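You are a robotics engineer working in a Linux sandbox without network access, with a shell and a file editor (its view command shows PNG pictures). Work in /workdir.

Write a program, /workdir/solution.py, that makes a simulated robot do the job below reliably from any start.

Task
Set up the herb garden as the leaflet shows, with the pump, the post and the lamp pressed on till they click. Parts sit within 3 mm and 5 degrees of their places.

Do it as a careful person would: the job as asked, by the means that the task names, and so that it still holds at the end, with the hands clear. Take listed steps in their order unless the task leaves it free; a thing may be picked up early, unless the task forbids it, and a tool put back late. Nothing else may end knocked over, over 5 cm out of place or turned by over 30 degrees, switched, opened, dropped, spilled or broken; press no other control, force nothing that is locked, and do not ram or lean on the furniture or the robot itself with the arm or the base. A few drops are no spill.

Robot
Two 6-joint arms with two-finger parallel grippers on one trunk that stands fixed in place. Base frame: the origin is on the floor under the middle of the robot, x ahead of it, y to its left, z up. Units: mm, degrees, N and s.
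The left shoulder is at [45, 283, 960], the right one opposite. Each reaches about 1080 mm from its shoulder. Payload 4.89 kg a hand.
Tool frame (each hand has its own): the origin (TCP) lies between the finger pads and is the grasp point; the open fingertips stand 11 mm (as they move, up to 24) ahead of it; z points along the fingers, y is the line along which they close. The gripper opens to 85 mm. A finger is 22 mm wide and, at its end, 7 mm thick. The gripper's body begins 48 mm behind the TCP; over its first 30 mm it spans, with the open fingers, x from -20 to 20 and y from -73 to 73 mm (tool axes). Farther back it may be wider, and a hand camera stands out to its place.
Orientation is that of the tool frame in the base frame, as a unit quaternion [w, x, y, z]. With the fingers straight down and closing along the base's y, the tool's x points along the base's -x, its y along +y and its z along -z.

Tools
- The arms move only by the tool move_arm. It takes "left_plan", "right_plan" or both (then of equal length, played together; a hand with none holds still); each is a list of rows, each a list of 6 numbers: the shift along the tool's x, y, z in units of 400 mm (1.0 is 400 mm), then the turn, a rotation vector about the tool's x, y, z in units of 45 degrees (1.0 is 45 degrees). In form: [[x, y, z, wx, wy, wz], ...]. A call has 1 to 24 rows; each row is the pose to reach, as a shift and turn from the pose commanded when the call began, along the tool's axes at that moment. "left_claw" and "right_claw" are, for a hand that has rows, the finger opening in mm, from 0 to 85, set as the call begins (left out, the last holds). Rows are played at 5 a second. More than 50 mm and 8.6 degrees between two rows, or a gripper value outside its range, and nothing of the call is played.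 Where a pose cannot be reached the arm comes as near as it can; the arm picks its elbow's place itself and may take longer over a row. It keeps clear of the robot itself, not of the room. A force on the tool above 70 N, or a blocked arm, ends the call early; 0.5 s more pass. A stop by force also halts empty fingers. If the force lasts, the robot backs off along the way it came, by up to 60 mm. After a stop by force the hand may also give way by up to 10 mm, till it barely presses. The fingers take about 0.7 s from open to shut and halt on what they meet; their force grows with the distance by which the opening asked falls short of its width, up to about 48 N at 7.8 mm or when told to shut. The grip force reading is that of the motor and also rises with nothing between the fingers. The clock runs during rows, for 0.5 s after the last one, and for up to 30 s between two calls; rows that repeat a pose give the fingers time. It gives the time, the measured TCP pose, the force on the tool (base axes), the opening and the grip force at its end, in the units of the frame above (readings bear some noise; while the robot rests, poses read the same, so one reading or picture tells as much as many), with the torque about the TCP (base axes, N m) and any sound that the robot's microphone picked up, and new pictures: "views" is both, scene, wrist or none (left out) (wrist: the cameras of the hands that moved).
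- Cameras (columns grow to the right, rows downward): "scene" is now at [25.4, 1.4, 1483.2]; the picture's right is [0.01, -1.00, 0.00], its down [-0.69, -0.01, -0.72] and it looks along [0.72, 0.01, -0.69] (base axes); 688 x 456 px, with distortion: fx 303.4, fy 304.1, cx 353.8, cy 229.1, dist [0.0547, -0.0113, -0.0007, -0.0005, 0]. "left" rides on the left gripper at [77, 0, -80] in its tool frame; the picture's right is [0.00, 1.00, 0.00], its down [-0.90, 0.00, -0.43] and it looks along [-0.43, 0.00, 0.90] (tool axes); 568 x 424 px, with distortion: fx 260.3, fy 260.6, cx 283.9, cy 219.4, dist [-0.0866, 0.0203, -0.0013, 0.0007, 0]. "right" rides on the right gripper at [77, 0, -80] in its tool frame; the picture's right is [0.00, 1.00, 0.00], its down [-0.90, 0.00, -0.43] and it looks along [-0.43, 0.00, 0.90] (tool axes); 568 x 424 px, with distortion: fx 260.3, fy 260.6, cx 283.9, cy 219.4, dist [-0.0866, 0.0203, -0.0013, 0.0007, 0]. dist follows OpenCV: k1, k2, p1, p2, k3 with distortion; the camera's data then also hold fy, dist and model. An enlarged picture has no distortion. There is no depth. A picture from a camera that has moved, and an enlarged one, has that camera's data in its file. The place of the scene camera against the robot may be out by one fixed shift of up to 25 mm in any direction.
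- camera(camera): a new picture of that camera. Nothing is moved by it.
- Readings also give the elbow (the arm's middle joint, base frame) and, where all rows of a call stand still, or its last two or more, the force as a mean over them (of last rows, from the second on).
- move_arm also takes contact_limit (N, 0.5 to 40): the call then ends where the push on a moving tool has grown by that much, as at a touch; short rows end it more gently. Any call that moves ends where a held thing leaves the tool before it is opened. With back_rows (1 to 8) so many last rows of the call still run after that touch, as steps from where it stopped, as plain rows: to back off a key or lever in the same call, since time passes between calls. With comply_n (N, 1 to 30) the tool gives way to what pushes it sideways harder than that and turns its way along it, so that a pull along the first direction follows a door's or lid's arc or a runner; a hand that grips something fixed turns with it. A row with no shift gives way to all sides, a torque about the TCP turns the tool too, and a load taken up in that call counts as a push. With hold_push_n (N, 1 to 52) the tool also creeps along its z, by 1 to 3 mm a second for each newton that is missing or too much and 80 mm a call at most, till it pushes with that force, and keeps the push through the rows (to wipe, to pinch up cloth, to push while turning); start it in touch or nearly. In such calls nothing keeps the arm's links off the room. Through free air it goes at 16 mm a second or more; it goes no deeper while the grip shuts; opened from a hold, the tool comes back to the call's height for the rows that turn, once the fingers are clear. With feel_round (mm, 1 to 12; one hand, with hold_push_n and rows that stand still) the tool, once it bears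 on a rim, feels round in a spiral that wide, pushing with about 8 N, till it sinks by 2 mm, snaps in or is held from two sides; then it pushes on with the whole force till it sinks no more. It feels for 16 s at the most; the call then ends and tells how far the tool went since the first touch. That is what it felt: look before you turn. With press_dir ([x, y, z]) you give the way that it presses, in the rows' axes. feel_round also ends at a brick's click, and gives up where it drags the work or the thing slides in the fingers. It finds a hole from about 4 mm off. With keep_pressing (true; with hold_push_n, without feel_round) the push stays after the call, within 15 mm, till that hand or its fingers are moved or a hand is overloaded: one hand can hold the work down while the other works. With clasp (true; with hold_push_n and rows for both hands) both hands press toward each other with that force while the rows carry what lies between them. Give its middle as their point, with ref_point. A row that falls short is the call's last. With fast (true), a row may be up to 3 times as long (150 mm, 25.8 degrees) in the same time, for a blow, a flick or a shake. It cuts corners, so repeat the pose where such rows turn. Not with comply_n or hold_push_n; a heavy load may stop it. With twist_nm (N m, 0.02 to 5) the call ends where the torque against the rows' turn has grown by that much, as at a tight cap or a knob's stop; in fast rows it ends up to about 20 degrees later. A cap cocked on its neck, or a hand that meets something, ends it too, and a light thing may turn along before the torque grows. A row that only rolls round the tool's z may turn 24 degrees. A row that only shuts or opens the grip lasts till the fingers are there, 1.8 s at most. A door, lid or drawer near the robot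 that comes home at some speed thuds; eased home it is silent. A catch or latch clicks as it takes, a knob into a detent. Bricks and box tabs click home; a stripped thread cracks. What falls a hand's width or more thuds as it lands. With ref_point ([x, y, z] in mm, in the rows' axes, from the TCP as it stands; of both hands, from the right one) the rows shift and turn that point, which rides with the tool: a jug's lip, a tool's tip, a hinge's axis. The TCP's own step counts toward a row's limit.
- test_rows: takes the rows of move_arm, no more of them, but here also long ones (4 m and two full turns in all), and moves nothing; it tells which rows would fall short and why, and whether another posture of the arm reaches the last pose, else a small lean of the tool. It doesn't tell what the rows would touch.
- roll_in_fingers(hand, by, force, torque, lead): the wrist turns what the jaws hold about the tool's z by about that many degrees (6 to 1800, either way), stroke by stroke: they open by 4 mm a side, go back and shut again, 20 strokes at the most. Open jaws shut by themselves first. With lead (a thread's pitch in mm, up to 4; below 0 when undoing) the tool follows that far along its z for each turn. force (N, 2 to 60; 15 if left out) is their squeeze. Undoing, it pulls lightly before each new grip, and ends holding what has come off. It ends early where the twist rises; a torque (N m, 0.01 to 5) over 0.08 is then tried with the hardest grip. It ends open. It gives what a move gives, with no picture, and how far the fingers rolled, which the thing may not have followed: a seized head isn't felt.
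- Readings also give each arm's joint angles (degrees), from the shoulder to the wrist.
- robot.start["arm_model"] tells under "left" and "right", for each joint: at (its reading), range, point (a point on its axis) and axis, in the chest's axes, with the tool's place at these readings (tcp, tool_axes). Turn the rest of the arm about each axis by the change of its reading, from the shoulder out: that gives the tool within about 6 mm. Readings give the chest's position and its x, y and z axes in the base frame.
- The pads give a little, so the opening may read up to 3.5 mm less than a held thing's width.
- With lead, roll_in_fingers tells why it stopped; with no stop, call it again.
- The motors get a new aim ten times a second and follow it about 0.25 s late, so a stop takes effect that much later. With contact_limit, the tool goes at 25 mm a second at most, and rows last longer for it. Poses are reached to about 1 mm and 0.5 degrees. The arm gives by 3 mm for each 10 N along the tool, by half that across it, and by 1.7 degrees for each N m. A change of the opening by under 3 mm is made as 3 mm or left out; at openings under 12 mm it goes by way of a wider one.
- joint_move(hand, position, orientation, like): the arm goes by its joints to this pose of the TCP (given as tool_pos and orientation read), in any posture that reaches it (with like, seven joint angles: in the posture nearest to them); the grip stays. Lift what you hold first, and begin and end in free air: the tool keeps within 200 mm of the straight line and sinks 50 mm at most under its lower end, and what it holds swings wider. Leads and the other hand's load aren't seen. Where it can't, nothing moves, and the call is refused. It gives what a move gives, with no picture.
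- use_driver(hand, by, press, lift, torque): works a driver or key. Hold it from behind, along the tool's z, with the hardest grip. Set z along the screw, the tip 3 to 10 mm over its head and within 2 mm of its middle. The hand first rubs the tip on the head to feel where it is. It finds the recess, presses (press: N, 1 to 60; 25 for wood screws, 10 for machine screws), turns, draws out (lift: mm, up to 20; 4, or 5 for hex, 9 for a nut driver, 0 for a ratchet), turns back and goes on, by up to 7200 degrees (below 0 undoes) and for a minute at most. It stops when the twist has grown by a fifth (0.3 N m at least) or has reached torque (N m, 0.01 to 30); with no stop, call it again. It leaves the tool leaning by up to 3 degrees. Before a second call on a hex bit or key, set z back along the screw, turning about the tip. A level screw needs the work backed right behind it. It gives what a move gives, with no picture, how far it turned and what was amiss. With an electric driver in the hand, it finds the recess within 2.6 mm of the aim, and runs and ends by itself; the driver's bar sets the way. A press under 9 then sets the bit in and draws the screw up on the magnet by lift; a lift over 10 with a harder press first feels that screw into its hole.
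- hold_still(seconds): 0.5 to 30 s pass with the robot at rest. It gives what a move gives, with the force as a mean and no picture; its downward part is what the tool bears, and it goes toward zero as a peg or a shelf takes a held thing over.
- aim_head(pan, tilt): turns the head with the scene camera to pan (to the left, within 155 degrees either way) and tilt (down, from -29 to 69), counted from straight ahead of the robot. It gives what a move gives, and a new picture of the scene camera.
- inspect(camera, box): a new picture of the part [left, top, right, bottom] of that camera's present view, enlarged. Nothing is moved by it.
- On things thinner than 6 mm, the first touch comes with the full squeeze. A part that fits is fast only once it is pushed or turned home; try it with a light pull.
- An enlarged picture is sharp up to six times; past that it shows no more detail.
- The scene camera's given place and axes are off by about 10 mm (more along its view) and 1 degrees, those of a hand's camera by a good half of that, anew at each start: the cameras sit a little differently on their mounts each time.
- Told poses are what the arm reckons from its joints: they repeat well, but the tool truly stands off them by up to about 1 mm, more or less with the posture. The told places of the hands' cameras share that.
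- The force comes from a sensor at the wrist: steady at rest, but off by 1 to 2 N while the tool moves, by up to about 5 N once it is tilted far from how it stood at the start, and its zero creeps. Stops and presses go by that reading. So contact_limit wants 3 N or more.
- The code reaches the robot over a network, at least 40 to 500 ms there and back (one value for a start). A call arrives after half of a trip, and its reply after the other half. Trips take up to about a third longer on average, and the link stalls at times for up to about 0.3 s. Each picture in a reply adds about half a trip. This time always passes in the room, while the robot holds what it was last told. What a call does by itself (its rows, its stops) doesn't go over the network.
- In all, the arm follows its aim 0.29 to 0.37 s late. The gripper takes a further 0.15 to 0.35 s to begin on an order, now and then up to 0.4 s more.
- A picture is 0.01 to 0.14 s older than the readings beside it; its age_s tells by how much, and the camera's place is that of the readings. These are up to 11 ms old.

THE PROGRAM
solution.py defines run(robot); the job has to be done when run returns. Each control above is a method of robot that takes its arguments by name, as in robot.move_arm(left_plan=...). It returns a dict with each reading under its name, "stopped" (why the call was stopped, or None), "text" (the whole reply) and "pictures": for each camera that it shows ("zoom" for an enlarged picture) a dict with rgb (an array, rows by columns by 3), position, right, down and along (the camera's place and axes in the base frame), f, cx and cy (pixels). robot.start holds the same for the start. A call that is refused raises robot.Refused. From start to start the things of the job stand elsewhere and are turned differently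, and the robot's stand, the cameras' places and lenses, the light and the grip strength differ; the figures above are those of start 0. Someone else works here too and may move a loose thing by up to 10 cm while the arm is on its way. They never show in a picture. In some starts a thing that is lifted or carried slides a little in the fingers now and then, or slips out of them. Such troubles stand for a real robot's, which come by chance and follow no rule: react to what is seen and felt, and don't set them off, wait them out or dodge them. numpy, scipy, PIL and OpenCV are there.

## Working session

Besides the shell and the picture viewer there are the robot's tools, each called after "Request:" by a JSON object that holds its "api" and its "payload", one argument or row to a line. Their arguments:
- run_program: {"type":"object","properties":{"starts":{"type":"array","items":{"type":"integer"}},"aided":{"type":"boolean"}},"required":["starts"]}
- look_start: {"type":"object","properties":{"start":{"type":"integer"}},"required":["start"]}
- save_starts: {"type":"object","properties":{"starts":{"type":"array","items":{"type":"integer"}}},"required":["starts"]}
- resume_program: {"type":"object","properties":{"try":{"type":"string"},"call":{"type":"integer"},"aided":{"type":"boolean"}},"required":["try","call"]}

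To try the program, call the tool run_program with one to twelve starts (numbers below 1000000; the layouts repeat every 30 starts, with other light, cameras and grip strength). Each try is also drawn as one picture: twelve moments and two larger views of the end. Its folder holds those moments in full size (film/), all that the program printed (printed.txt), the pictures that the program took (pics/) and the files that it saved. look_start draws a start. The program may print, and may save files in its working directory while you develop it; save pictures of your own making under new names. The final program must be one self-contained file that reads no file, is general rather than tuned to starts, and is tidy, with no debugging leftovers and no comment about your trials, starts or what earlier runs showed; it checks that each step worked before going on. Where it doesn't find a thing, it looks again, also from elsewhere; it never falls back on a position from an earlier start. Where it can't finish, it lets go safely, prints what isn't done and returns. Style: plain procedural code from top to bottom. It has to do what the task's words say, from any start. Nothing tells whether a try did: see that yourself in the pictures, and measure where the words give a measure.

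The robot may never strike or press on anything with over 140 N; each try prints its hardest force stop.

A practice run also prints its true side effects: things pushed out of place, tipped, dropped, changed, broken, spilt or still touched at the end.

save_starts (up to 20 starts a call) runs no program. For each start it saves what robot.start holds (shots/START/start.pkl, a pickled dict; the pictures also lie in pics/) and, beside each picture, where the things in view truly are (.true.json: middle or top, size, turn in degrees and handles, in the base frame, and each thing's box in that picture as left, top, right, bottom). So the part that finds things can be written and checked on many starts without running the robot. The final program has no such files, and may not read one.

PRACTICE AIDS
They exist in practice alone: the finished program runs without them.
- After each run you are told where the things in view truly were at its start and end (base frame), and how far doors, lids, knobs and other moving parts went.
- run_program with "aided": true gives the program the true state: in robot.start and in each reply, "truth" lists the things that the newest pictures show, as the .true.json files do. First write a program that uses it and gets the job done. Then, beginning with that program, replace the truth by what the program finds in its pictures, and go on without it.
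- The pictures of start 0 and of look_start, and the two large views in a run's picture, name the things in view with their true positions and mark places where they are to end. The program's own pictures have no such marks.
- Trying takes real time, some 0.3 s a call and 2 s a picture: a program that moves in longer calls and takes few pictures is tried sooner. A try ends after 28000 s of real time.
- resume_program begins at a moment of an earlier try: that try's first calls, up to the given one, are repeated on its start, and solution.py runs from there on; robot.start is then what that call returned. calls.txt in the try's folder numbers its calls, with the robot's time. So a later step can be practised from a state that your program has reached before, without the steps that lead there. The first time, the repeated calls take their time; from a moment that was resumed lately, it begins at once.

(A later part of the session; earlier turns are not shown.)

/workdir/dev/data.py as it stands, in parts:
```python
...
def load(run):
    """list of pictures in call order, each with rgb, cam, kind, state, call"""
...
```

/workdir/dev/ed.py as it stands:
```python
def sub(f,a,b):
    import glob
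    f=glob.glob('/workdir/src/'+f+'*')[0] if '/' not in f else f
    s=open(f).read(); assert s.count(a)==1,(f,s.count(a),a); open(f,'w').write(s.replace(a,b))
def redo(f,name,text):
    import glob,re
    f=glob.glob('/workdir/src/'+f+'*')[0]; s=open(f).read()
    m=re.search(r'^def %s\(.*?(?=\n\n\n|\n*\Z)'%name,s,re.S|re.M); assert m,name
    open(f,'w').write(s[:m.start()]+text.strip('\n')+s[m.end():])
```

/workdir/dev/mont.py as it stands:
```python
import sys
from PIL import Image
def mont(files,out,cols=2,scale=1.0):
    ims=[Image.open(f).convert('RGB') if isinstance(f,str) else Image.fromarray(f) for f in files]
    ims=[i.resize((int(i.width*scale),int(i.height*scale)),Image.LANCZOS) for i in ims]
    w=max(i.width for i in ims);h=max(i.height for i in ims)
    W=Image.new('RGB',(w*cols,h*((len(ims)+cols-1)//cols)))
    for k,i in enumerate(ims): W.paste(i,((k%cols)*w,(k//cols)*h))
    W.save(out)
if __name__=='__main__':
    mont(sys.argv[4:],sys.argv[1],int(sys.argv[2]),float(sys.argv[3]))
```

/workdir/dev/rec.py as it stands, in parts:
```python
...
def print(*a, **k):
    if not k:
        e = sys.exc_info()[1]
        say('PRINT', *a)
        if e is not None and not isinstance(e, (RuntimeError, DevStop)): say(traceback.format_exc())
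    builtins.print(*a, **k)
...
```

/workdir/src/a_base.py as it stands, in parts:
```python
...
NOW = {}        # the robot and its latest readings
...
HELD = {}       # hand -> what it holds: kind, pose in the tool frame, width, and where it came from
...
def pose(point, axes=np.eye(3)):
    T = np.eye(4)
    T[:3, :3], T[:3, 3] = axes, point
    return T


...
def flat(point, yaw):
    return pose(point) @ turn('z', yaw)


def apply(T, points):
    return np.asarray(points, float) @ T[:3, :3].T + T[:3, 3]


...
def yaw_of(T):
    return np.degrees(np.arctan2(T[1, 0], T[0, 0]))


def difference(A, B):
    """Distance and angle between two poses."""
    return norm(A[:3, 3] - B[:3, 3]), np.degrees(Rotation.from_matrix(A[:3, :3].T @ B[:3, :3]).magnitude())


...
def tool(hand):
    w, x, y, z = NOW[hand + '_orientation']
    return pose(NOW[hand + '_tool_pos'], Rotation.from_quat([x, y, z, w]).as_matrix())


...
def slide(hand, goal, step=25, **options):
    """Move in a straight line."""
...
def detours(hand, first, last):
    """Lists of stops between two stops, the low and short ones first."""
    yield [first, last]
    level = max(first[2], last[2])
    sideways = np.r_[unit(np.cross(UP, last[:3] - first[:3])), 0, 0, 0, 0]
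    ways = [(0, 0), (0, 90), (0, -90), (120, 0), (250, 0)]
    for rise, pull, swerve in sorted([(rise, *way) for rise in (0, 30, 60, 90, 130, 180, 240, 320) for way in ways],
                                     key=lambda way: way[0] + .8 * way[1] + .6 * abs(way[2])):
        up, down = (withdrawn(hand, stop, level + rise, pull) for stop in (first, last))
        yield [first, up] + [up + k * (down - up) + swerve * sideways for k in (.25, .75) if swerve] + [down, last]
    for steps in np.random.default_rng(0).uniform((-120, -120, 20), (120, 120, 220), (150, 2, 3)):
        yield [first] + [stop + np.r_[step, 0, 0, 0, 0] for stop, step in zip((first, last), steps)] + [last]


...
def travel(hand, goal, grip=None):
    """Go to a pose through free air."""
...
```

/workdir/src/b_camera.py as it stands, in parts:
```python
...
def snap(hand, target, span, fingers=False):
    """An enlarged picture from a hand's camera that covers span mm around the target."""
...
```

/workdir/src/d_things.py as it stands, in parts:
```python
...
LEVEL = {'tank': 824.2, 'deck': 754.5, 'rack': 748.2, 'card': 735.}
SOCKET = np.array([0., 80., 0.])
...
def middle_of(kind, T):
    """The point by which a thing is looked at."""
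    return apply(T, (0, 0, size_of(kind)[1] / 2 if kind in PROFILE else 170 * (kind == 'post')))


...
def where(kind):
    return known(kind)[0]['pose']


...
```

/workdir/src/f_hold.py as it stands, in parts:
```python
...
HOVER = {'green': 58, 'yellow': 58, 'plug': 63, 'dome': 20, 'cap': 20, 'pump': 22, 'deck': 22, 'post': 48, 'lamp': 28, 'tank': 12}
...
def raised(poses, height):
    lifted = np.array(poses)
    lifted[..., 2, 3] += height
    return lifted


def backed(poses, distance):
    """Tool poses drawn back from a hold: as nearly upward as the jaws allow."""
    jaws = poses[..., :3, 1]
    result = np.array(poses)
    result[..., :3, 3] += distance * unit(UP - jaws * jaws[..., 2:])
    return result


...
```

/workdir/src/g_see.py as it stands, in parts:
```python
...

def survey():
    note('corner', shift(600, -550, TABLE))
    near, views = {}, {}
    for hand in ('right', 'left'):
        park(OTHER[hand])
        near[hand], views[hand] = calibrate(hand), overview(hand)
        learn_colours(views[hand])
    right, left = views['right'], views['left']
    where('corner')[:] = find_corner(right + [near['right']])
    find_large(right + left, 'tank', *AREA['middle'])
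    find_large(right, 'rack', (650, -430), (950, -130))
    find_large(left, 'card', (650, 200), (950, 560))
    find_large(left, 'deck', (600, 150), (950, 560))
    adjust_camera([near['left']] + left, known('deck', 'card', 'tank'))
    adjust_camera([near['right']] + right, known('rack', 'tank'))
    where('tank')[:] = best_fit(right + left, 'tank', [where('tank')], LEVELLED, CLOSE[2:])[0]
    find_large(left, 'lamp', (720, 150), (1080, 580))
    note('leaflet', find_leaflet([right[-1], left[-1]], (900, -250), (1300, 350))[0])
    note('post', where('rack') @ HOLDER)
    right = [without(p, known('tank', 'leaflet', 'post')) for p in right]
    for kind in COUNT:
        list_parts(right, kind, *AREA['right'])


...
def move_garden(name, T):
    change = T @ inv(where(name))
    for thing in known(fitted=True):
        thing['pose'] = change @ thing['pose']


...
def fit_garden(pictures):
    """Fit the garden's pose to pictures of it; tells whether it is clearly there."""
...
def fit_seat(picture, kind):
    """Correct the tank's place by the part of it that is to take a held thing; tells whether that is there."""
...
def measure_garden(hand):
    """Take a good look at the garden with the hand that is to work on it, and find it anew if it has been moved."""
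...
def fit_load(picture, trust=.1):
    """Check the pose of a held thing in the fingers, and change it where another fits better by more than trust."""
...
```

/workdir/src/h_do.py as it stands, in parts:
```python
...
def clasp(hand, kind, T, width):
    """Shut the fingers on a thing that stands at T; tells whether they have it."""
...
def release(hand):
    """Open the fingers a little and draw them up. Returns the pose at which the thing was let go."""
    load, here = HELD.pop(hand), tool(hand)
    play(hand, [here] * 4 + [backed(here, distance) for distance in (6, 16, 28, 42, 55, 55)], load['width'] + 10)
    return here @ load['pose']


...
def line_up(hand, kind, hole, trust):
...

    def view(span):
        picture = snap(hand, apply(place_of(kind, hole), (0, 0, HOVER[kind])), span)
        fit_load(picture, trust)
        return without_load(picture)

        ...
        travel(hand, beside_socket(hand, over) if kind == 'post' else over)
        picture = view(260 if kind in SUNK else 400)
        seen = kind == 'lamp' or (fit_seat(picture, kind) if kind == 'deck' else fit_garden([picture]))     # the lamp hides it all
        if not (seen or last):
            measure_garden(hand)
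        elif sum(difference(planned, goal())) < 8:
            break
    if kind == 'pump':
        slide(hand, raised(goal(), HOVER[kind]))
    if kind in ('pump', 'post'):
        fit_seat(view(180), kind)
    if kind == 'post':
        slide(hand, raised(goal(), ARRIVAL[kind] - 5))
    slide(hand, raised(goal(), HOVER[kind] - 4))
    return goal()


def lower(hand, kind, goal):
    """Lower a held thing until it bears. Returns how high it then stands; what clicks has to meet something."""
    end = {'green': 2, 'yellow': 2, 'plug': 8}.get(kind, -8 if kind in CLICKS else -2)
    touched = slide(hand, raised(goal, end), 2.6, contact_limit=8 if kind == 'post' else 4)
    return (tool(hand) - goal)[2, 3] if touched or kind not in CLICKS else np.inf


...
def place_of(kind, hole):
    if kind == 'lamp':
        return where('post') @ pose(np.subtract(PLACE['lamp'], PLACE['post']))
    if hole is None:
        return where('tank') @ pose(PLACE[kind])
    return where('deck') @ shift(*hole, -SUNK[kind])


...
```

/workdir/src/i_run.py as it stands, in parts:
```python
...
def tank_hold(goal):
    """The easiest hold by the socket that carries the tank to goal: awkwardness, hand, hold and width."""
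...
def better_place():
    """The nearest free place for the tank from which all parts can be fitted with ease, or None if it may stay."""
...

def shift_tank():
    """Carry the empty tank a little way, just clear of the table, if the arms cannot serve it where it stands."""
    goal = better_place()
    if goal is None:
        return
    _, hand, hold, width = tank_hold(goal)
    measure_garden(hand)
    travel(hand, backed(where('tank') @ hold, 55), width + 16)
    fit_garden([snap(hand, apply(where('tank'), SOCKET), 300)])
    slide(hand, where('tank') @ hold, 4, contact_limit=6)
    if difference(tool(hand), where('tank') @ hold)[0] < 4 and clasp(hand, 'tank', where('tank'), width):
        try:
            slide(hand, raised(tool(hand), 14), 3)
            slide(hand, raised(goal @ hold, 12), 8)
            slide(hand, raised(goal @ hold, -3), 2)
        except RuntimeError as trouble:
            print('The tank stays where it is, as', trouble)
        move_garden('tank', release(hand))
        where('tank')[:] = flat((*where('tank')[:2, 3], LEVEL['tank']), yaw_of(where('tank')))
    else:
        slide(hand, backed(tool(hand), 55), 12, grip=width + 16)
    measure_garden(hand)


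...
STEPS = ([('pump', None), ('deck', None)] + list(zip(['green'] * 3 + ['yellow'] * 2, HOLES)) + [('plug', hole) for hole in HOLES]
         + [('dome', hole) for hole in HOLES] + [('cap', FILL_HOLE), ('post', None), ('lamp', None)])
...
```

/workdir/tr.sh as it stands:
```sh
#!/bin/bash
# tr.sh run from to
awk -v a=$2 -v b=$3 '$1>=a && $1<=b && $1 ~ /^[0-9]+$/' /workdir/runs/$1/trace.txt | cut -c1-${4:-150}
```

```bash
cd /workdir; cat > dev/q3.py <<'E'
import glob,pickle,collections,numpy as np,os
def log(run):
    out=[]
    with open(run+'/log.pkl','rb') as f:
        while True:
            try: out.append(pickle.load(f))
            except EOFError: return out
G=collections.Counter(); Tm=collections.Counter(); runs=0
for run in sorted(glob.glob('runs/02[3-9]*')+glob.glob('runs/03[0-2]*')):
    if not os.path.exists(run+'/log.pkl'): continue
    L=log(run)
    if L[0][2].get('first'): continue
    runs+=1; prev={}; n=0; t0={}; tp=0; carried=0
    for i,(nm,kw,d) in enumerate(L):
        H={h:v['kind'] for h,v in d['mem'][3].items()}; t=d['state']['time']
        for h,k in H.items():
            if h not in prev: G[k]+=1; n+=1; t0[h]=tp
            Tm[k]+=t-tp; carried+=t-tp
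            st=str(d.get('stopped'))
            if 'left the tool' in st and h in st and not(k=='dome' and 'row 3' in st and d['state'][h+'_tool_pos'][2]<790):
                print(run[5:],k,'grip no',n,'since grip %.0f..%.0f s'%(tp-t0[h],t-t0[h]),'t=%.0f'%t,'carried %.0f'%carried,np.round(d['state'][h+'_tool_pos']))
        prev=H; tp=t
print(runs,G,{k:round(v) for k,v in Tm.items()})
E
python3 dev/q3.py
```

```text
026_start36 pump grip no 1 since grip 3..14 s t=100 carried 14 [ 773.  158. 1038.]
027_start63 dome grip no 19 since grip 20..22 s t=788 carried 359 [677. 112. 879.]
027_start66 pump grip no 2 since grip 15..17 s t=129 carried 46 [713. 120. 842.]
027_start76 pump grip no 2 since grip 2..9 s t=134 carried 17 [ 962. -367.  957.]
027_start76 pump grip no 3 since grip 13..15 s t=189 carried 32 [865.  23. 995.]
028_start36 plug grip no 11 since grip 2..6 s t=516 carried 240 [ 721. -102.  940.]
028_start66 pump grip no 2 since grip 9..14 s t=130 carried 45 [716. 109. 963.]
029_start101 green grip no 5 since grip 2..5 s t=254 carried 86 [ 731. -182.  932.]
029_start103 dome grip no 17 since grip 30..31 s t=682 carried 299 [756. -66. 875.]
029_start104 green grip no 8 since grip 8..11 s t=421 carried 175 [724.  22. 876.]
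029_start98 dome grip no 16 since grip 11..13 s t=603 carried 253 [908.   4. 873.]
030_start12 lamp grip no 14 since grip 0..2 s t=953 carried 375 [827. 325. 810.]
032_start16 pump grip no 1 since grip 2..8 s t=124 carried 8 [ 980. -364.  916.]
58 Counter({'dome': 199, 'plug': 181, 'green': 114, 'pump': 107, 'yellow': 72, 'deck': 58, 'lamp': 49, 'post': 44, 'cap': 34, 'tank': 24}) {'pump': 3366, 'deck': 1223, 'green': 1577, 'yellow': 1043, 'plug': 2683, 'dome': 3223, 'cap': 487, 'post': 1115, 'lamp': 1377, 'tank': 198}
```

```bash
cd /workdir; grep -n "FORCED" runs/032_start24/trace.txt; awk '/FORCED DROP post/{f=1} f' runs/032_start24/trace.txt | cut -c1-190
```

```text
39: 75  201    FORCED DROP pump <731.9 -22.2 765.4 y-0.5 t0.1>
82:125  341   FORCED DROP post <908.9 -282.1 780.0 y-89.8 t0.2>
116:170  467    FORCED DROP lamp <830.6 5.3 1053.4 y-1.8 t0.4>
125  341   FORCED DROP post <908.9 -282.1 780.0 y-89.8 t0.2>
126  343  PRINT Trying again, as the post has slipped out of the right hand
127  347  =release <908.9 -282.1 780.1 y-89.8 t0.2> <909.8 -287.9 1038.5 y-90.3 t155.7> F[ 0.6 -0.3 -0.9] w22.0 g0
127  347  search right post [ 908.9 -282.1  780.1]
133  359   =find_large None post [<909.0 -279.6 735.1 y89.3 t0.3> 0.79]
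133  359  =choose [right post<909.0 -279.6 735.1 y89.3 t0.3>] 
133  359  pick right post<909.0 -279.6 735.1 y89.3 t0.3> <832.7 85.2 790.0 y-1.6 t0.0>
135  368   =fit_loose True post<909.0 -281.0 735.3 y89.4 t0.1> s0.81 b0.79
137  375   =clasp True <909.2 -287.0 937.6 y-90.7 t156.3> F[1.2 0.1 0.1] w12.0 g46
138  378  =pick True 
138  378  insert right post None
140  383    =fit_load 0.92 post<75.2 -0.4 187.9 y179.9 t156.4>
140  383    =fit_garden True <830.0 4.8 824.7 y-1.9 t0.0> s0.94
141  383    =fit_load 0.89 post<75.5 -0.0 184.3 y179.9 t155.8>
141  383    =fit_seat True [<830.5 4.5 824.7 y-1.9 t0.0> 0.92]
143  392   =line_up <826.5 84.7 989.6 y178.0 t155.8> 
144  397   =lower 4.41 <826.3 84.7 994.0 y178.3 t155.9> F[-0.9 -1.3  0.8] w12.0 g45
145  400   =press None <826.3 84.7 993.9 y178.3 t155.9> F[-2.3 -1.8 11.2] w12.0 g46
145  400      ! move_arm stopped= [array([825.8,  84.4, 992.9])] heard=snap
146  402   =press None <825.8 84.4 992.9 y178.3 t155.5> F[-3.6 -2.6 20.6] w12.0 g46
147  405   =press None <826.2 84.5 992.9 y178.1 t155.6> F[-5.2 -2.5  1.9] w12.0 g46
148  409  =release <833.5 84.0 793.9 y-1.8 t0.2> <826.9 84.3 1046.2 y178.1 t156.0> F[-0.5 -1.6 -1.2] w22.0 g0
148  409 =fit True 
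148  409 fit lamp None
148  409  =choose [left lamp<976.1 421.7 751.8 y91.3 t15.6>] 
148  409  measure_garden left
156  432   =fit_garden True <830.8 4.8 824.5 y-1.8 t0.0> s0.85
156  432  pick left lamp<976.1 421.7 751.8 y91.3 t15.6> <830.5 5.5 1005.1 y-1.8 t0.2>
161  442   =fit_loose True lamp<975.8 421.3 752.9 y91.3 t16.8> s0.75 b0.79
164  450   =fit_loose True lamp<975.8 421.3 753.0 y91.3 t16.7> s0.70 b0.79
166  456   =clasp True <901.7 420.0 783.0 y-178.7 t175.1> F[-1.  -1.   0.3] w32.0 g45
167  459  =pick True 
167  459  insert left lamp None
169  466      ! move_arm stopped= [array([ 833.1,   84.9, 1060.5])] heard=thud, thud
170  467    FORCED DROP lamp <830.6 5.3 1053.4 y-1.8 t0.4>
171  470  PRINT Trying again, as the lamp has slipped out of the left hand
172  473  =release <830.6 5.3 1053.4 y-1.8 t0.4> <832.5 84.9 1115.4 y88.2 t167.8> F[-1.6  0.  -1.6] w42.0 g0
175  484  =tamp False <833.2 82.2 1067.6 y88.1 t167.8> F[-0.7 -0.4 -1.5] w0.0 g37
179  490   =fit_garden True <830.7 5.6 824.8 y-1.8 t0.0> s0.93
179  490  =sits None s0.18 [-0.  -0.1 -0.3  0.   0.2 -0.5]
179  490  search left lamp [ 830.6    5.3 1053.4]
186  506   =find_large None lamp [<721.0 -162.4 769.5 y-61.8 t7.5> 0.30]
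193  524   =find_large None lamp [<718.7 -159.2 762.0 y133.4 t0.2> 0.56]
193  524  =choose [left lamp<718.7 -159.2 762.0 y133.4 t0.2>] 
193  524  measure_garden left
200  545   =fit_garden True <830.5 5.0 824.7 y-1.7 t0.0> s0.85
200  545  pick left lamp<718.7 -159.2 762.0 y133.4 t0.2> <830.6 5.7 1005.4 y-1.7 t0.2>
204  554   =fit_loose True lamp<717.1 -156.7 762.0 y133.4 t3.9> s0.51 b0.79
206  559   =fit_loose True lamp<716.9 -157.1 763.3 y133.6 t3.9> s0.53 b0.79
208  566   =clasp False <658.2 -212.6 768.6 y-136.2 t164.1> F[-1.6  0.9  5.5] w10.8 g46
210  571  =pick False 
210  571  search left lamp [ 718.7 -159.2  762. ]
218  590   =find_large None lamp [<734.2 -174.2 762.6 y-45.8 t1.8> 0.78]
218  590  =choose [left lamp<734.2 -174.2 762.6 y-45.8 t1.8>] 
218  590  measure_garden left
225  608   =fit_garden True <830.8 5.0 824.6 y-1.8 t0.0> s0.89
225  608  pick left lamp<734.2 -174.2 762.6 y-45.8 t1.8> <830.7 6.0 1005.3 y-1.8 t0.3>
229  617   =fit_loose True lamp<733.8 -173.8 762.6 y-46.0 t1.8> s0.82 b0.79
229  617  PRINT Trying again, as there is no room to take the lamp
229  617  search left lamp [ 738.4 -130.   966.4]
235  629   =find_large None lamp [<733.8 -173.8 762.9 y-45.9 t2.1> 0.74]
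235  629  =choose [left lamp<733.8 -173.8 762.9 y-45.9 t2.1>] 
235  629  measure_garden left
242  646   =fit_garden True <830.3 5.3 824.5 y-1.8 t0.0> s0.86
242  646  pick left lamp<733.8 -173.8 762.9 y-45.9 t2.1> <830.7 5.8 1005.1 y-1.8 t0.3>
246  654   =fit_loose True lamp<733.7 -173.4 763.5 y-45.9 t1.7> s0.80 b0.79
246  654  PRINT Trying again, as there is no room to take the lamp
246  654  search left lamp [ 588.3 -174.1  912.8]
246  654 PRINT GAVE UP lamp
248  662 PRINT The herb garden is set up.
248  662 PRINT cpu 59
```

View /workdir/runs/032_start24/film.png

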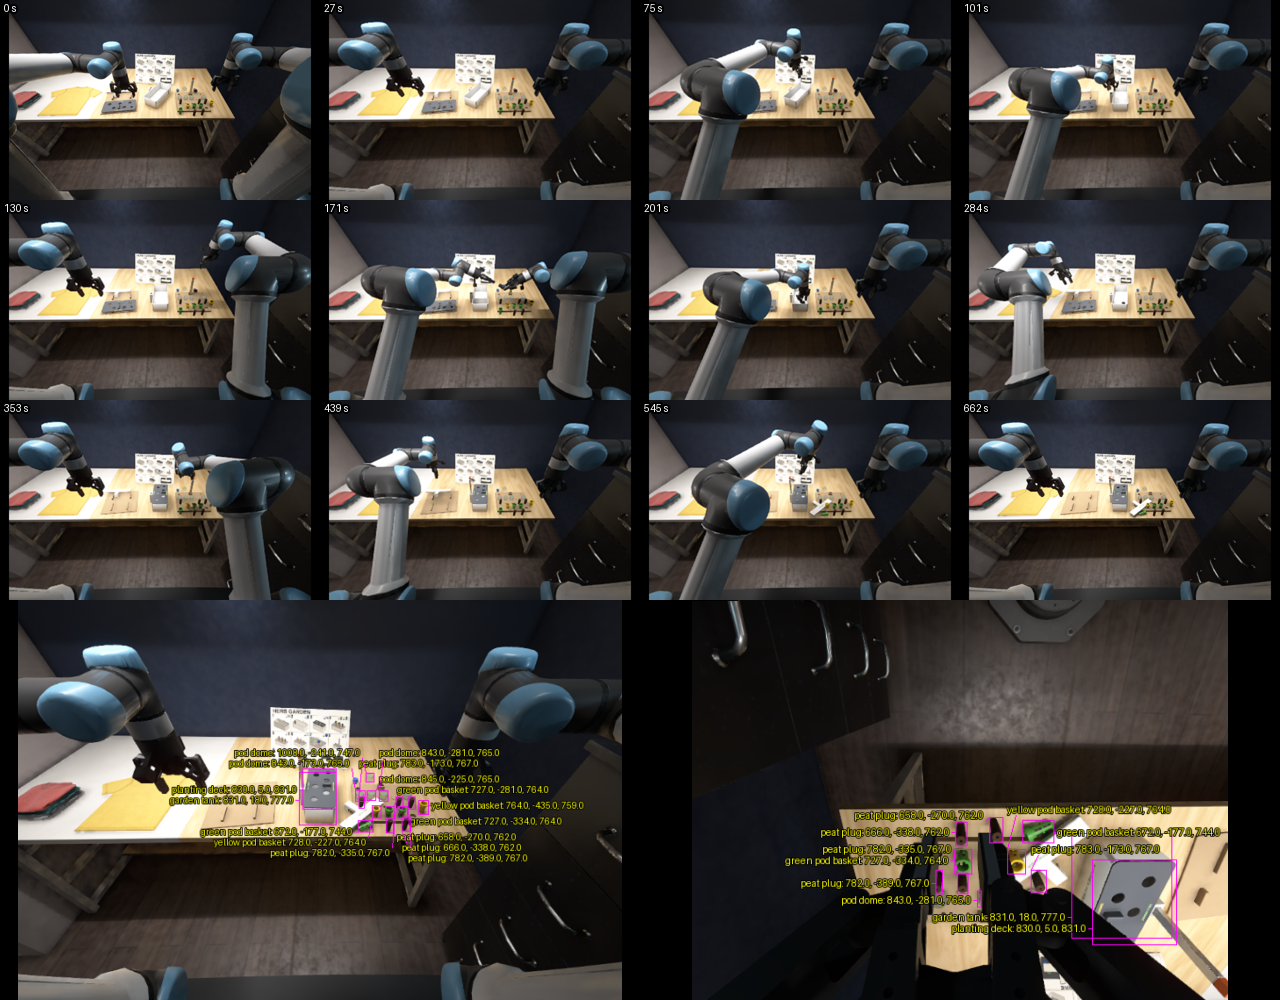

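```bash
cd /workdir; ./tr.sh 032_start25 108 180 170; for s in 1 5 9 12 21; do echo == $s; awk '/ fit post/{f=1} / fit lamp/{f=0} f' runs/032_start$s/trace.txt | grep -E "FORCED|find_large|hand_over|=lower|snap|=fit |again" | cut -c1-150; done
```

```text
108  235  =pick True 
108  235  insert right post None
109  236      ! move_arm stopped= [array([ 857.6, -230.4, 1054.7])] heard=thud
110  238    FORCED DROP post <857.6 -231.0 853.3 y-90.5 t0.8>
111  240  PRINT Trying again, as the post has slipped out of the right hand
112  243  =release <857.6 -231.0 853.3 y-90.5 t0.8> <857.8 -230.3 1109.9 y179.4 t168.3> F[-0.4  0.7  0. ] w30.0 g0
112  243  search right post [ 857.6 -231.   853.3]
119  258   =find_large None post [<859.8 -231.5 733.3 y89.4 t0.4> 0.76]
119  258  =choose [right post<859.8 -231.5 733.3 y89.4 t0.4>] 
119  258  pick right post<859.8 -231.5 733.3 y89.4 t0.4> <783.6 33.6 790.0 y-165.5 t0.0>
121  267   =fit_loose True post<859.1 -230.5 733.2 y89.4 t0.5> s0.77 b0.74
123  273   =clasp True <858.0 -230.2 935.2 y179.8 t168.3> F[-0.3  0.7  0.2] w20.0 g46
124  276  =pick True 
124  276  insert right post None
126  280    =fit_load 0.94 post<38.3 0.7 198.4 y90.4 t168.3>
126  280    =fit_garden True <763.7 110.1 823.7 y-165.8 t0.0> s0.92
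127  280    =fit_load 0.89 post<37.9 1.3 204.4 y90.4 t168.5>
127  280    =fit_seat True [<763.8 111.4 823.7 y-165.8 t0.0> 0.94]
129  289   =line_up <784.3 30.4 997.3 y-75.4 t168.5> 
130  294   =lower inf <784.2 30.4 991.3 y-75.2 t168.4> F[-1.  -0.5  3. ] w20.0 g46
133  297    =fit_load 0.87 post<37.3 1.0 198.7 y90.3 t168.6>
133  297    =fit_garden True <763.8 111.6 823.6 y-165.8 t0.0> s0.92
134  297    =fit_load 0.90 post<36.8 1.4 204.6 y90.3 t168.9>
134  297    =fit_seat True [<764.0 111.4 823.6 y-165.8 t0.0> 0.96]
136  306   =line_up <784.4 30.6 997.3 y-75.5 t168.9> 
137  311   =lower inf <784.4 30.9 991.4 y-75.5 t168.9> F[-0.7  1.1  5. ] w20.0 g46
141  316    =fit_load 0.86 post<35.6 0.8 199.0 y90.3 t169.2>
141  316    =fit_garden True <764.3 111.5 823.6 y-165.8 t0.0> s0.91
142  316    =fit_load 0.90 post<35.1 1.2 205.1 y90.3 t169.5>
142  316    =fit_seat True [<764.2 111.7 823.6 y-165.8 t0.0> 0.96]
144  324   =line_up <784.6 31.2 997.4 y-75.6 t169.4> 
145  329   =lower inf <784.8 31.7 991.3 y-75.7 t169.6> F[-0.9 -0.2  3.7] w20.0 g46
146  332  PRINT Trying again, as the post does not go into its place
146  332  set_down right
149  344   =release <858.7 -229.4 727.3 y89.5 t0.6> <857.6 -228.5 988.3 y179.8 t170.0> F[-0.6  0.6 -0.4] w30.0 g0
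149  344  =choose [right post<859.1 -230.5 733.2 y89.4 t0.5>] 
149  344  pick right post<859.1 -230.5 733.2 y89.4 t0.5> <783.8 34.1 789.3 y-165.8 t0.0>
151  345   =fit_loose True post<858.9 -229.0 733.2 y89.7 t0.6> s0.80 b0.74
153  351   =clasp True <858.4 -229.4 933.7 y179.7 t168.5> F[-0.8  0.6  0. ] w20.0 g46
154  353  =pick True 
154  353  insert right post None
157  359    =fit_load 0.97 post<39.2 1.0 196.6 y89.9 t167.9>
157  359    =fit_garden True <764.3 111.8 823.7 y-165.9 t0.1> s0.93
158  359    =fit_load 0.89 post<39.1 1.2 196.5 y89.9 t167.8>
158  359    =fit_seat True [<764.2 111.8 823.7 y-165.9 t0.1> 0.95]
160  367   =line_up <784.7 31.1 989.8 y-76.0 t167.8> 
161  372   =lower 0.39 <784.6 31.0 990.2 y-76.2 t167.8> F[-1.1  0.5  1.2] w20.0 g46
162  374   =press None <784.9 30.7 990.0 y-76.2 t167.7> F[-1.6  0.4 11.2] w20.0 g46
162  374      ! move_arm stopped= [array([784.1,  31.6, 989. ])] heard=snap
163  376   =press None <784.1 31.6 989.0 y-76.2 t167.8> F[ 0.   1.3 21.7] w20.0 g46
164  378   =press None <784.2 31.6 989.0 y-76.1 t167.8> F[0.1 1.3 2.7] w20.0 g45
165  381  =release <783.2 34.6 788.6 y-166.0 t0.1> <784.9 30.8 1042.9 y-76.1 t167.8> F[-0.2  0.2  0.5] w30.0 g0
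165  381 =fit True 
165  381 fit lamp None
165  381  =choose [left lamp<935.2 435.3 751.3 y85.1 t16.7>] 
165  381  measure_garden left
174  402   =fit_garden True <764.1 111.9 823.6 y-165.5 t0.1> s0.88
174  402  pick left lamp<935.2 435.3 751.3 y85.1 t16.7> <764.5 111.0 1004.3 y-165.5 t0.2>
178  408   =fit_loose True lamp<934.8 435.2 751.0 y85.2 t17.4> s0.72 b0.74
180  414   =fit_loose True lamp<934.8 435.3 751.1 y85.2 t17.4> s0.66 b0.74
== 1
186  464    FORCED DROP post <786.3 135.6 882.7 y-166.0 t0.3>
187  466  PRINT Trying again, as the post has slipped out of the right hand
195  481   =find_large None post [<747.4 141.0 716.4 y85.1 t64.1> 0.40]
202  501   =find_large None post [<787.3 137.5 730.9 y15.1 t0.4> 0.65]
215  542   =lower 1.12 <790.6 99.9 992.4 y-166.3 t179.7> F[ 0.8 -0.4  1.3] w11.9 g52
217  546      ! move_arm stopped= [array([790.7, 100.2, 991.4])] heard=snap
220  554 =fit True 
== 5
117  260   FORCED DROP post <859.0 -280.6 762.8 y-89.5 t0.3>
118  262  PRINT Trying again, as the post has slipped out of the right hand
125  276   =find_large None post [<858.6 -278.5 733.8 y90.4 t0.6> 0.79]
136  309   =lower -0.23 <812.5 72.4 992.4 y-172.9 t155.9> F[-0.3 -0.1  1.8] w12.1 g49
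138  314      ! move_arm stopped= [array([813.6,  72.5, 990.9])] heard=snap
141  321 =fit True 
== 9
146  434    FORCED DROP post <660.4 -3.5 849.0 y-53.2 t0.1>
147  437  PRINT Trying again, as the post has slipped out of the right hand
151  451      ! move_arm stopped= [array([ 660.8,   -3.4, 1013.7])] heard=snap
154  458 =fit True 
== 12
111  290    FORCED DROP post <789.6 93.7 883.0 y-158.5 t3.2>
112  292  PRINT Trying again, as the post has slipped out of the right hand
120  311   =find_large None post [<779.4 130.5 736.3 y-134.6 t90.9> 0.61]
132  348  hand_over left <809.2 140.0 790.0 y7.7 t0.0>
144  386  =hand_over right 
152  408   =lower -0.27 <800.9 139.5 991.0 y-172.1 t155.3> F[-0.7  0.6  2. ] w12.0 g57
153  410      ! move_arm stopped= [array([802. , 139.9, 989.7])] heard=snap
156  419 =fit True 
== 21
188  482    FORCED DROP post <907.5 -231.4 819.0 y-90.3 t0.6>
189  485  PRINT Trying again, as the post has slipped out of the right hand
196  498   =find_large None post [<908.0 -231.2 733.6 y88.6 t0.3> 0.77]
207  536   =lower 0.04 <802.2 36.1 992.2 y153.5 t168.2> F[-0.4 -0.3  1.3] w20.1 g46
209  541      ! move_arm stopped= [array([803.1,  35.4, 990.7])] heard=snap
212  550 =fit True 
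```

```bash
cd /workdir; export OMP_NUM_THREADS=1; cat > dev/q4.py <<'E'
exec(open('/workdir/dev/lib.py').read())
import collections
H=collections.defaultdict(list)
for run in sorted(glob.glob('runs/029*')+glob.glob('runs/032*')):
    L=log(run); cur={}
    for i in range(1,len(L)):
        nm,kw,d=L[i]
        if nm!='move_arm': continue
        held=d['mem'][3]
        for h,v in held.items():
            if h+'_plan' not in kw: continue
            NOW.update(L[i-1][2]['state']); T=tool(h)
            P=np.array([T@pose(np.array(r[:3])*400,Rotation.from_rotvec(np.array(r[3:])*45,degrees=True).as_matrix())@v['pose'] for r in kw[h+'_plan']])
            M=np.array([middle_of(v['kind'],p) if v['kind']!='post' else p[:3,3] for p in P])
            if norm(M[-1]-apply(T,v['pose'][:3,3]))>70 or len(M)>12 and 'contact_limit' not in kw: H[v['kind']].append((M[:,2].max(),M[:,0].min(),run[5:],i))
for k,v in H.items():
    z=np.array([a[0] for a in v]); x=np.array([a[1] for a in v]); print(k,len(v),np.percentile(z,[10,50,75,90,100]).round(),np.percentile(x,[0,10,50]).round())
print([(round(a[0]),a[2][4:],a[3]) for a in H['pump']])
E
python3 dev/q4.py
```

```text
tank 2 [838. 838. 839. 839. 839.] [762. 762. 764.]
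pump 54 [ 905.  986. 1010. 1039. 1095.] [664. 711. 764.]
deck 26 [ 870.  871.  875. 1000. 1011.] [674. 684. 735.]
green 37 [ 888.  889.  918.  919. 1018.] [604. 608. 675.]
yellow 21 [ 889.  919.  994.  995. 1055.] [606. 621. 674.]
plug 50 [ 901.  930.  931.  998. 1106.] [379. 613. 729.]
dome 66 [ 917.  952. 1009. 1039. 1127.] [602. 643. 734.]
cap 7 [901. 931. 932. 932. 932.] [664. 666. 717.]
post 19 [853. 854. 884. 914. 932.] [667. 694. 763.]
lamp 24 [1041. 1053. 1056. 1059. 1137.] [724. 747. 807.]
[(990, 'start101', 55), (922, 'start101', 67), (1071, 'start103', 39), (923, 'start103', 50), (988, 'start104', 55), (1095, 'start104', 69), (925, 'start104', 82), (1008, 'start105', 57), (928, 'start105', 71), (900, 'start107', 55), (1014, 'start107', 68), (922, 'start107', 80), (989, 'start108', 54), (925, 'start108', 66), (940, 'start110', 54), (925, 'start110', 77), (933, 'start110', 78), (932, 'start110', 90), (896, 'start90', 49), (991, 'start91', 41), (928, 'start91', 54), (989, 'start95', 39), (929, 'start95', 52), (984, 'start97', 38), (990, 'start97', 39), (927, 'start97', 51), (1008, 'start98', 39), (999, 'start98', 40), (928, 'start98', 52), (990, 'start1', 58), (990, 'start16', 54), (1033, 'start21', 59), (1036, 'start21', 60), (918, 'start21', 73), (808, 'start21', 86), (1022, 'start21', 87), (976, 'start21', 90), (996, 'start21', 92), (1069, 'start21', 94), (1068, 'start21', 96), (1052, 'start21', 98), (1040, 'start21', 142), (1011, 'start21', 143), (1020, 'start24', 57), (927, 'start24', 71), (867, 'start24', 82), (989, 'start5', 42), (931, 'start5', 55), (866, 'start5', 76), (1025, 'start9', 38), (927, 'start9', 50), (870, 'start9', 72), (1014, 'start9', 86), (927, 'start9', 97)]
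```

```bash
cd /workdir; cat > dev/e10.py <<'E'
exec(open('/workdir/dev/ed.py').read())
redo('i','shift_tank','''def carry_tank(goal):
    """Take the tank by its socket and carry it just clear of the table; tells whether it got there."""
    _, hand, hold, width = tank_hold(goal)
    before = where('tank').copy()
    measure_garden(hand)
    if difference(before, where('tank'))[0] > 10:
        return False
    travel(hand, backed(where('tank') @ hold, 55), width + 16)
    if fit_garden([snap(hand, apply(where('tank'), SOCKET), 300)]):
        slide(hand, where('tank') @ hold, 4, contact_limit=6)
    if difference(tool(hand), where('tank') @ hold)[0] < 4 and clasp(hand, 'tank', where('tank'), width):
        try:
            slide(hand, raised(tool(hand), 14), 3)
            slide(hand, raised(goal @ hold, 12), 8)
            slide(hand, raised(goal @ hold, -3), 2)
        except RuntimeError as trouble:
            print('Letting go of the tank, as', trouble)
        T = release(hand)
        move_garden('tank', flat((*T[:2, 3], LEVEL['tank']), yaw_of(T)))
    else:
        slide(hand, backed(tool(hand), 55), 12, grip=width + 16)
    measure_garden(hand)
    return sum(difference(goal, where('tank'))) < 8


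def shift_tank():
    """Move the open tank a little way if the arms cannot serve it where it stands."""
    for _ in range(4):
        goal = better_place()
        if goal is None or carry_tank(goal):
            return
''')
sub('i','''        survey()
        shift_tank()
        for kind, hole in STEPS:
''','''        survey()
        for kind, hole in STEPS:
            if kind in ('pump', 'deck'):
                shift_tank()
''')
sub('a','''key=lambda way: way[0] + .8 * way[1]''','''key=lambda way: (1 + 2 * (hand in HELD)) * way[0] + .8 * way[1]''')
sub('h','''    def view(span):
        picture = snap(hand, apply(place_of(kind, hole), (0, 0, HOVER[kind])), span)
        fit_load(picture, trust)''','''    def view(span, trust=trust):
        picture = snap(hand, apply(place_of(kind, hole), (0, 0, HOVER[kind])), span)
        fit_load(picture, trust)''')
sub('h','''        slide(hand, raised(goal(), HOVER[kind]))
    if kind in ('pump', 'post'):
        fit_seat(view(180), kind)
    if kind == 'post':
''','''        slide(hand, raised(goal(), HOVER[kind]))
        fit_seat(view(180), kind)
    if kind == 'post':
        fit_seat(view(180, 1), kind)
''')
sub('h','''{'green': 2, 'yellow': 2, 'plug': 8}''','''{'green': 2, 'yellow': 2, 'plug': 8, 'post': -14}''')
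E
python3 dev/e10.py; cat src/b_camera.py src/c_fit.py
```

```text
# ---------------------------------------------------------------- cameras and edge fitting

DRAWN_MOUNT = shift(77, 0, -80) @ turn('y', -25.5) @ turn('z', 90)
# Slack of a fit: how far a pose may move along and about its own axes.
FREE, FIXED = 50, .001
LEVELLED, LYING, TUMBLED = (FREE, FREE, 1, .1, .1, FREE), (FREE, FREE, 2, 1, 1, FREE), (FREE, FREE, FREE, 8, 8, 8)
# Reaches of a fit: the pixels within which edges are sought, round by round.
ROUGH, CLOSE = (9, 7, 5, 4, 3, 2, 1.5), (12, 8, 5, 3, 2, 1.5)


def camera(picture):
    return picture['tool'] @ MOUNT[picture['hand']]


def project(picture, points):
    d = apply(inv(camera(picture)), points)
    return (d[..., :2] / np.maximum(d[..., 2:], 1) * picture['f'] + picture['centre']).astype('f4')


def sample(image, pixels):
    """Image values at any array of pixel positions; NaN outside the image."""
    rows = pixels.reshape(-1, 2)
    padded = np.resize(rows, (len(rows) // 1024 + 1, 1024, 2)).astype('f4')
    values = cv2.remap(image, padded, None, cv2.INTER_LINEAR, borderValue=(np.nan,) * 4)
    return values.reshape((-1,) + image.shape[2:])[:len(rows)].reshape(pixels.shape[:-1] + image.shape[2:])


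def pixels_of(rgb):
    """The parts of a picture that depend on its pixels."""
    return {'rgb': rgb, 'soft': cv2.GaussianBlur(np.sqrt(rgb + 4), (0, 0), .8), 'maps': {}}


def prepared(hand, shot):
    return dict(pixels_of(shot['rgb'].astype('f4')), hand=hand, tool=tool(hand), f=shot['f'], centre=np.array([shot['cx'], shot['cy']]))


def coarser(picture, target, pixels):
    """The picture reduced so that a millimetre at the target spans no more than some pixels."""
    k = min(pixels * norm(camera(picture)[:3, 3] - target) / picture['f'], 1)
    rgb = cv2.resize(picture['rgb'], None, fx=k, fy=k, interpolation=cv2.INTER_AREA)
    return dict(picture, **pixels_of(rgb), f=picture['f'] * k, centre=(picture['centre'] + .5) * k - .5)


def blanked(picture, bodies):
    """The picture without the pixels that some convex bodies (arrays of points) cover."""
    cover = np.zeros(picture['rgb'].shape[:2], 'u1')
    for points in bodies:
        points = points[apply(inv(camera(picture)), points)[:, 2] > 10]
        if len(points) > 2:
            cv2.fillConvexPoly(cover, cv2.convexHull(project(picture, points).astype('i4')), 1)
    blank = np.where(cv2.dilate(cover, np.ones((5, 5))) > 0, np.nan, 1).astype('f4')[..., None]
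    return dict(picture, rgb=picture['rgb'] * blank, soft=picture['soft'] * blank, maps={})


def finger_bodies(T, width):
    tip, y = fingertip(width), width / 2
    corners = np.array([(11, y, tip - 3), (7, y, tip - 1), (11, y + 7, tip - 3), (11, y, tip - 38), (8, y + 14, tip - 21),
                        (14, y + 20, tip - 45), (18, y + 24, tip - 60), (14, y, tip - 60)])
    return [apply(T, np.vstack([corners * (1, side, 1), corners * (-1, side, 1)])) for side in (1, -1)]


def without(picture, things):
    return blanked(picture, [body for thing in things for body in bodies_of(thing['kind'], thing['pose'])])


def unhidden(picture, thing):
    """The picture without whatever stands between the camera and a round part."""
    points = bodies_of(thing['kind'], thing['pose'])[0][::4]
    rays = points[:, None] + unit(camera(picture)[:3, 3] - points)[:, None] * np.arange(2, 220, 2.5)[:, None]
    hiding = [body for other in THINGS if other is not thing and other['kind'] != 'corner'
              for box, body in zip(solids_of(other['kind'], other['pose']), bodies_of(other['kind'], other['pose']))
              if body[:, 2].max() > middle_of(thing['kind'], thing['pose'])[2] + 5 and gaps(rays, [box]).min() < 0]
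    return blanked(picture, hiding)


def without_load(picture):
    load = HELD.get(picture['hand'])
    return blanked(picture, bodies_of(load['kind'], picture['tool'] @ load['pose'])) if load else picture


def snap(hand, target, span, fingers=False):
    """An enlarged picture from a hand's camera that covers span mm around the target."""
    lens = NOW['robot'].start['pictures'][hand]
    size = np.array(lens['rgb'].shape[1::-1], float)
    d = apply(inv(tool(hand) @ MOUNT[hand]), target)
    half = size / 2 * np.clip(span / d[2] * lens['f'] / size[0], 1 / 6, 1)
    middle = np.clip(d[:2] / d[2] * lens['f'] + [lens['cx'], lens['cy']], half, size - half)
    box = [int(round(v)) for v in np.r_[middle - half, middle + half]]
    picture = prepared(hand, act('inspect', camera=hand, box=box)['pictures']['zoom'])
    return picture if fingers else blanked(picture, finger_bodies(tool(hand), opening(hand)))


def aimed(target, distance, orientation):
    """The tool pose from which the camera sees the target clear of the fingers."""
    seen = apply(DRAWN_MOUNT @ turn('x', 12), (0, 0, distance))
    return pose(target) @ orientation @ pose(-seen)


def look(hand, target, distance, span, count, earlier=()):
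    """Pictures of a target from reachable, unobstructed viewpoints that differ from each other and earlier ones."""
    leans = [np.eye(4)] + [turn('z', a) @ turn('y', b) @ turn('z', -a) for a in range(0, 360, 45) for b in (14, 28, 42)]
    poses = np.array([aimed(target, distance * k, lean @ pointing_down(yaw))
                      for k in (1, 1.3) for lean in leans for yaw in range(0, 360, 30)])
    poses = poses[reachable(hand, poses, 5, 150)]
    solids = surroundings(hand)
    poses = poses[clearance(hand, poses, np.vstack([gripper_balls(85), load_balls(hand)]), solids + [CLUTTER]) > 15]
    if not len(poses):
        raise RuntimeError('the %s camera cannot get a view' % hand)
    eyes = (poses @ DRAWN_MOUNT)[:, :3, 3]
    sight = gaps(target + unit(eyes - target)[:, None] * np.arange(60, 200, 15)[:, None], solids).min(1)
    merit = np.minimum(sight, 25) - .05 * norm(eyes - target, axis=1) - np.maximum(angle_between(eyes - target, UP) - 28, 0)
    pictures = []
    for _ in range(count):
        novelty = np.full(len(poses), 55.)
        for other in list(earlier) + pictures:
            apart = angle_between(eyes - target, camera(other)[:3, 3] - target)
            novelty = np.minimum(novelty, apart + .2 * angle_between(poses[:, :3, 0], other['tool'][:3, 0]))
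        spins = wrist_spin(hand, np.vstack([poses, [tool(hand)]]))
        effort = .03 * np.abs(spins[:-1] - spins[-1]) + .01 * norm(poses[:, :3, 3] - tool(hand)[:3, 3], axis=1)
        travel(hand, poses[np.argmax(merit + novelty - effort)], None if hand in HELD else 85)
        pictures.append(without_load(snap(hand, target, span)))
    return pictures


# ---------------------------------------------------------------- outlines: rows of (point, tangent) in a thing's frame

def line(start, end, step=5):
    start, end = np.array(start, float), np.array(end, float)
    count = max(2, int(norm(end - start) / step))
    return np.c_[start + (np.arange(count)[:, None] + .5) / count * (end - start), np.tile(unit(end - start), (count, 1))]


def ring(centre, radius, count=20):
    angle = (np.arange(count) + .5) * 2 * np.pi / count
    outward = np.c_[np.cos(angle), np.sin(angle), 0 * angle]
    return np.c_[centre + radius * outward, np.cross(UP, outward)]


def frame(centre, a, b, radius=0, step=5):
    """A level rectangle with half sides a and b and rounded corners."""
    rows = [line((radius - a, s * b, 0), (a - radius, s * b, 0), step) for s in (1, -1)]
    rows += [line((s * a, radius - b, 0), (s * a, b - radius, 0), step) for s in (1, -1)]
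    if radius:
        corners = ring(0, radius, 16)
        corners[:, :2] += np.sign(corners[:, :2]) * [a - radius, b - radius]
        rows.append(corners)
    return np.vstack(rows) + np.r_[centre, 0, 0, 0]


FINGER = np.vstack([line(a, b, 1.5) for a, b in [
    ((-10.4, 42.8, -25.7), (-10.4, 42.8, -1.7)), ((7.6, 42.35, 9.3), (-2.4, 42.35, 9.3)), ((11.6, 44, 6.8), (11.6, 48, 6.8)),
    ((11.6, 49.2, 4.3), (11.6, 49.2, -1.7)), ((7.6, 56.15, -13.7), (7.6, 56.15, -24.7)),
    ((-10.4, 43.3, -27.2), (-10.4, 44.7, -27.2))]])
FINGERS = np.vstack([FINGER, FINGER * [1, -1, 1, 1, -1, 1]])


def nearest_edges(picture, T, rows, reach):
    """For each outline row: its normal in the picture, the pixels along it to a clear edge, and that edge's weight."""
    pixels = project(picture, apply(T, rows[:, :3]))
    along = unit(project(picture, apply(T, rows[:, :3] + rows[:, 3:] / 2)) - pixels)
    facing = norm(np.cross(rows[:, 3:], unit(apply(inv(T), camera(picture)[:3, 3]) - rows[:, :3])), axis=1)
    normals = along[:, ::-1] * [1, -1]
    steps = np.arange(-np.ceil(reach) - 1, np.ceil(reach) + 1.1, .5)
    spots = pixels[:, None] + steps[:, None] * normals[:, None]
    profile = sum(sample(picture['soft'], spots + k * along[:, None]) for k in (-1.5, 0, 1.5)) / 3
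    slope = norm(profile[:, 2:] - profile[:, :-2], axis=2)
    seen = facing * np.isfinite(slope[:, slope.shape[1] // 2])
    slope = np.nan_to_num(slope, nan=99)
    before, middle, after = slope[:, :-2], slope[:, 1:-1], slope[:, 2:]
    merit = np.sqrt(middle) * (middle > before) * (middle >= after) * (middle < 99) * np.exp(-.5 * (steps[2:-2] / reach) ** 2)
    best = np.arange(len(rows)), merit.argmax(1)
    offsets = steps[2:-2][best[1]] + .25 * (before - after)[best] / np.minimum((before - 2 * middle + after)[best], -1e-6)
    return normals, offsets, seen * (merit[best] > 0) * np.clip((middle[best] - .08) / .3, 0, 1), seen


def edge_equations(picture, T, rows, reach):
    """Weighted linear equations for a small shift and turn of a thing in its own frame."""
    normals, offsets, weights, _ = nearest_edges(picture, T, rows, reach)
    relative = inv(camera(picture)) @ T
    d = apply(relative, rows[:, :3])
    pull = picture['f'] / d[:, 2:] * np.c_[normals, -(normals * d[:, :2]).sum(1) / d[:, 2]] @ relative[:3, :3]
    return np.c_[pull, np.radians(np.cross(rows[:, :3], pull))], offsets, weights


def robust_step(matrix, offsets, weights, slack, so_far, reach):
    """Solve edge equations, with less and less regard for the edges that do not agree."""
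    prior, step = 1 / np.square(slack), 0 * so_far
    for scale in reach * np.array([1, .6, .4, .3, .3]):
        weighted = matrix.T * weights / (1 + ((offsets - matrix @ step) / scale) ** 2) / 4
        step = np.linalg.solve(weighted @ matrix + np.diag(prior), weighted @ offsets - prior * so_far)
    return step


def motion(step):
    return pose(step[:3], Rotation.from_rotvec(step[3:], degrees=True).as_matrix())


def refine(pictures, T, outline, slack, reaches=(6, 4, 3, 2, 1.5)):
    """Fit a pose to the edges in the pictures."""
    total = np.zeros(6)
    for reach in reaches:
        parts = [edge_equations(p, T, outline(apply(inv(T), camera(p)[:3, 3])), reach) for p in pictures]
        step = robust_step(*(np.concatenate(column) for column in zip(*parts)), slack, total, reach)
        total += step
        T = T @ motion(step)
    return T


def support(pictures, T, outline):
    """The share of an outline that lies on clear edges."""
    hits, total = 0, 1e-9
    for p in pictures:
        _, offsets, weights, seen = nearest_edges(p, T, outline(apply(inv(T), camera(p)[:3, 3])), 1.5)
        hits, total = hits + (weights * np.exp(-.5 * offsets ** 2)).sum(), total + seen.sum()
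    return hits / max(total, 20)


def match_fingers(picture):
    """Find where the camera sits on its mount from the look of the open fingers."""
    hand = picture['hand']
    MOUNT[hand] = DRAWN_MOUNT
    view = apply(inv(DRAWN_MOUNT), FINGERS[:, :3])
    inner = apply(inv(DRAWN_MOUNT), np.where(FINGERS[:, 1:2] > 0, 1, -1) * [0, 47, 0] + [2, 0, -10])
    inward = np.cross(view, FINGERS[:, 3:] @ DRAWN_MOUNT[:3, :3])
    inward = unit(inward * (inward * (inner - view)).sum(1, keepdims=True))
    moves = grid(np.arange(-18, 18.1), np.arange(-18, 18.1), np.arange(-18, 18.1, 3))
    light = np.minimum(picture['soft'].mean(2), 9)
    outside, inside = (sample(light, project(picture, apply(camera(picture), view + k * inward - moves[:, None])))
                       for k in (-1.2, 1.2))
    MOUNT[hand] = DRAWN_MOUNT @ pose(moves[np.argmax(np.nan_to_num(outside - inside).mean(1))])
    seen = refine([picture], picture['tool'], lambda eye: FINGERS, [FREE] * 3 + [2] * 3, (6, 4, 3, 2, 2))
    MOUNT[hand] = inv(seen) @ camera(picture)
    return support([picture], picture['tool'], lambda eye: FINGERS)
```

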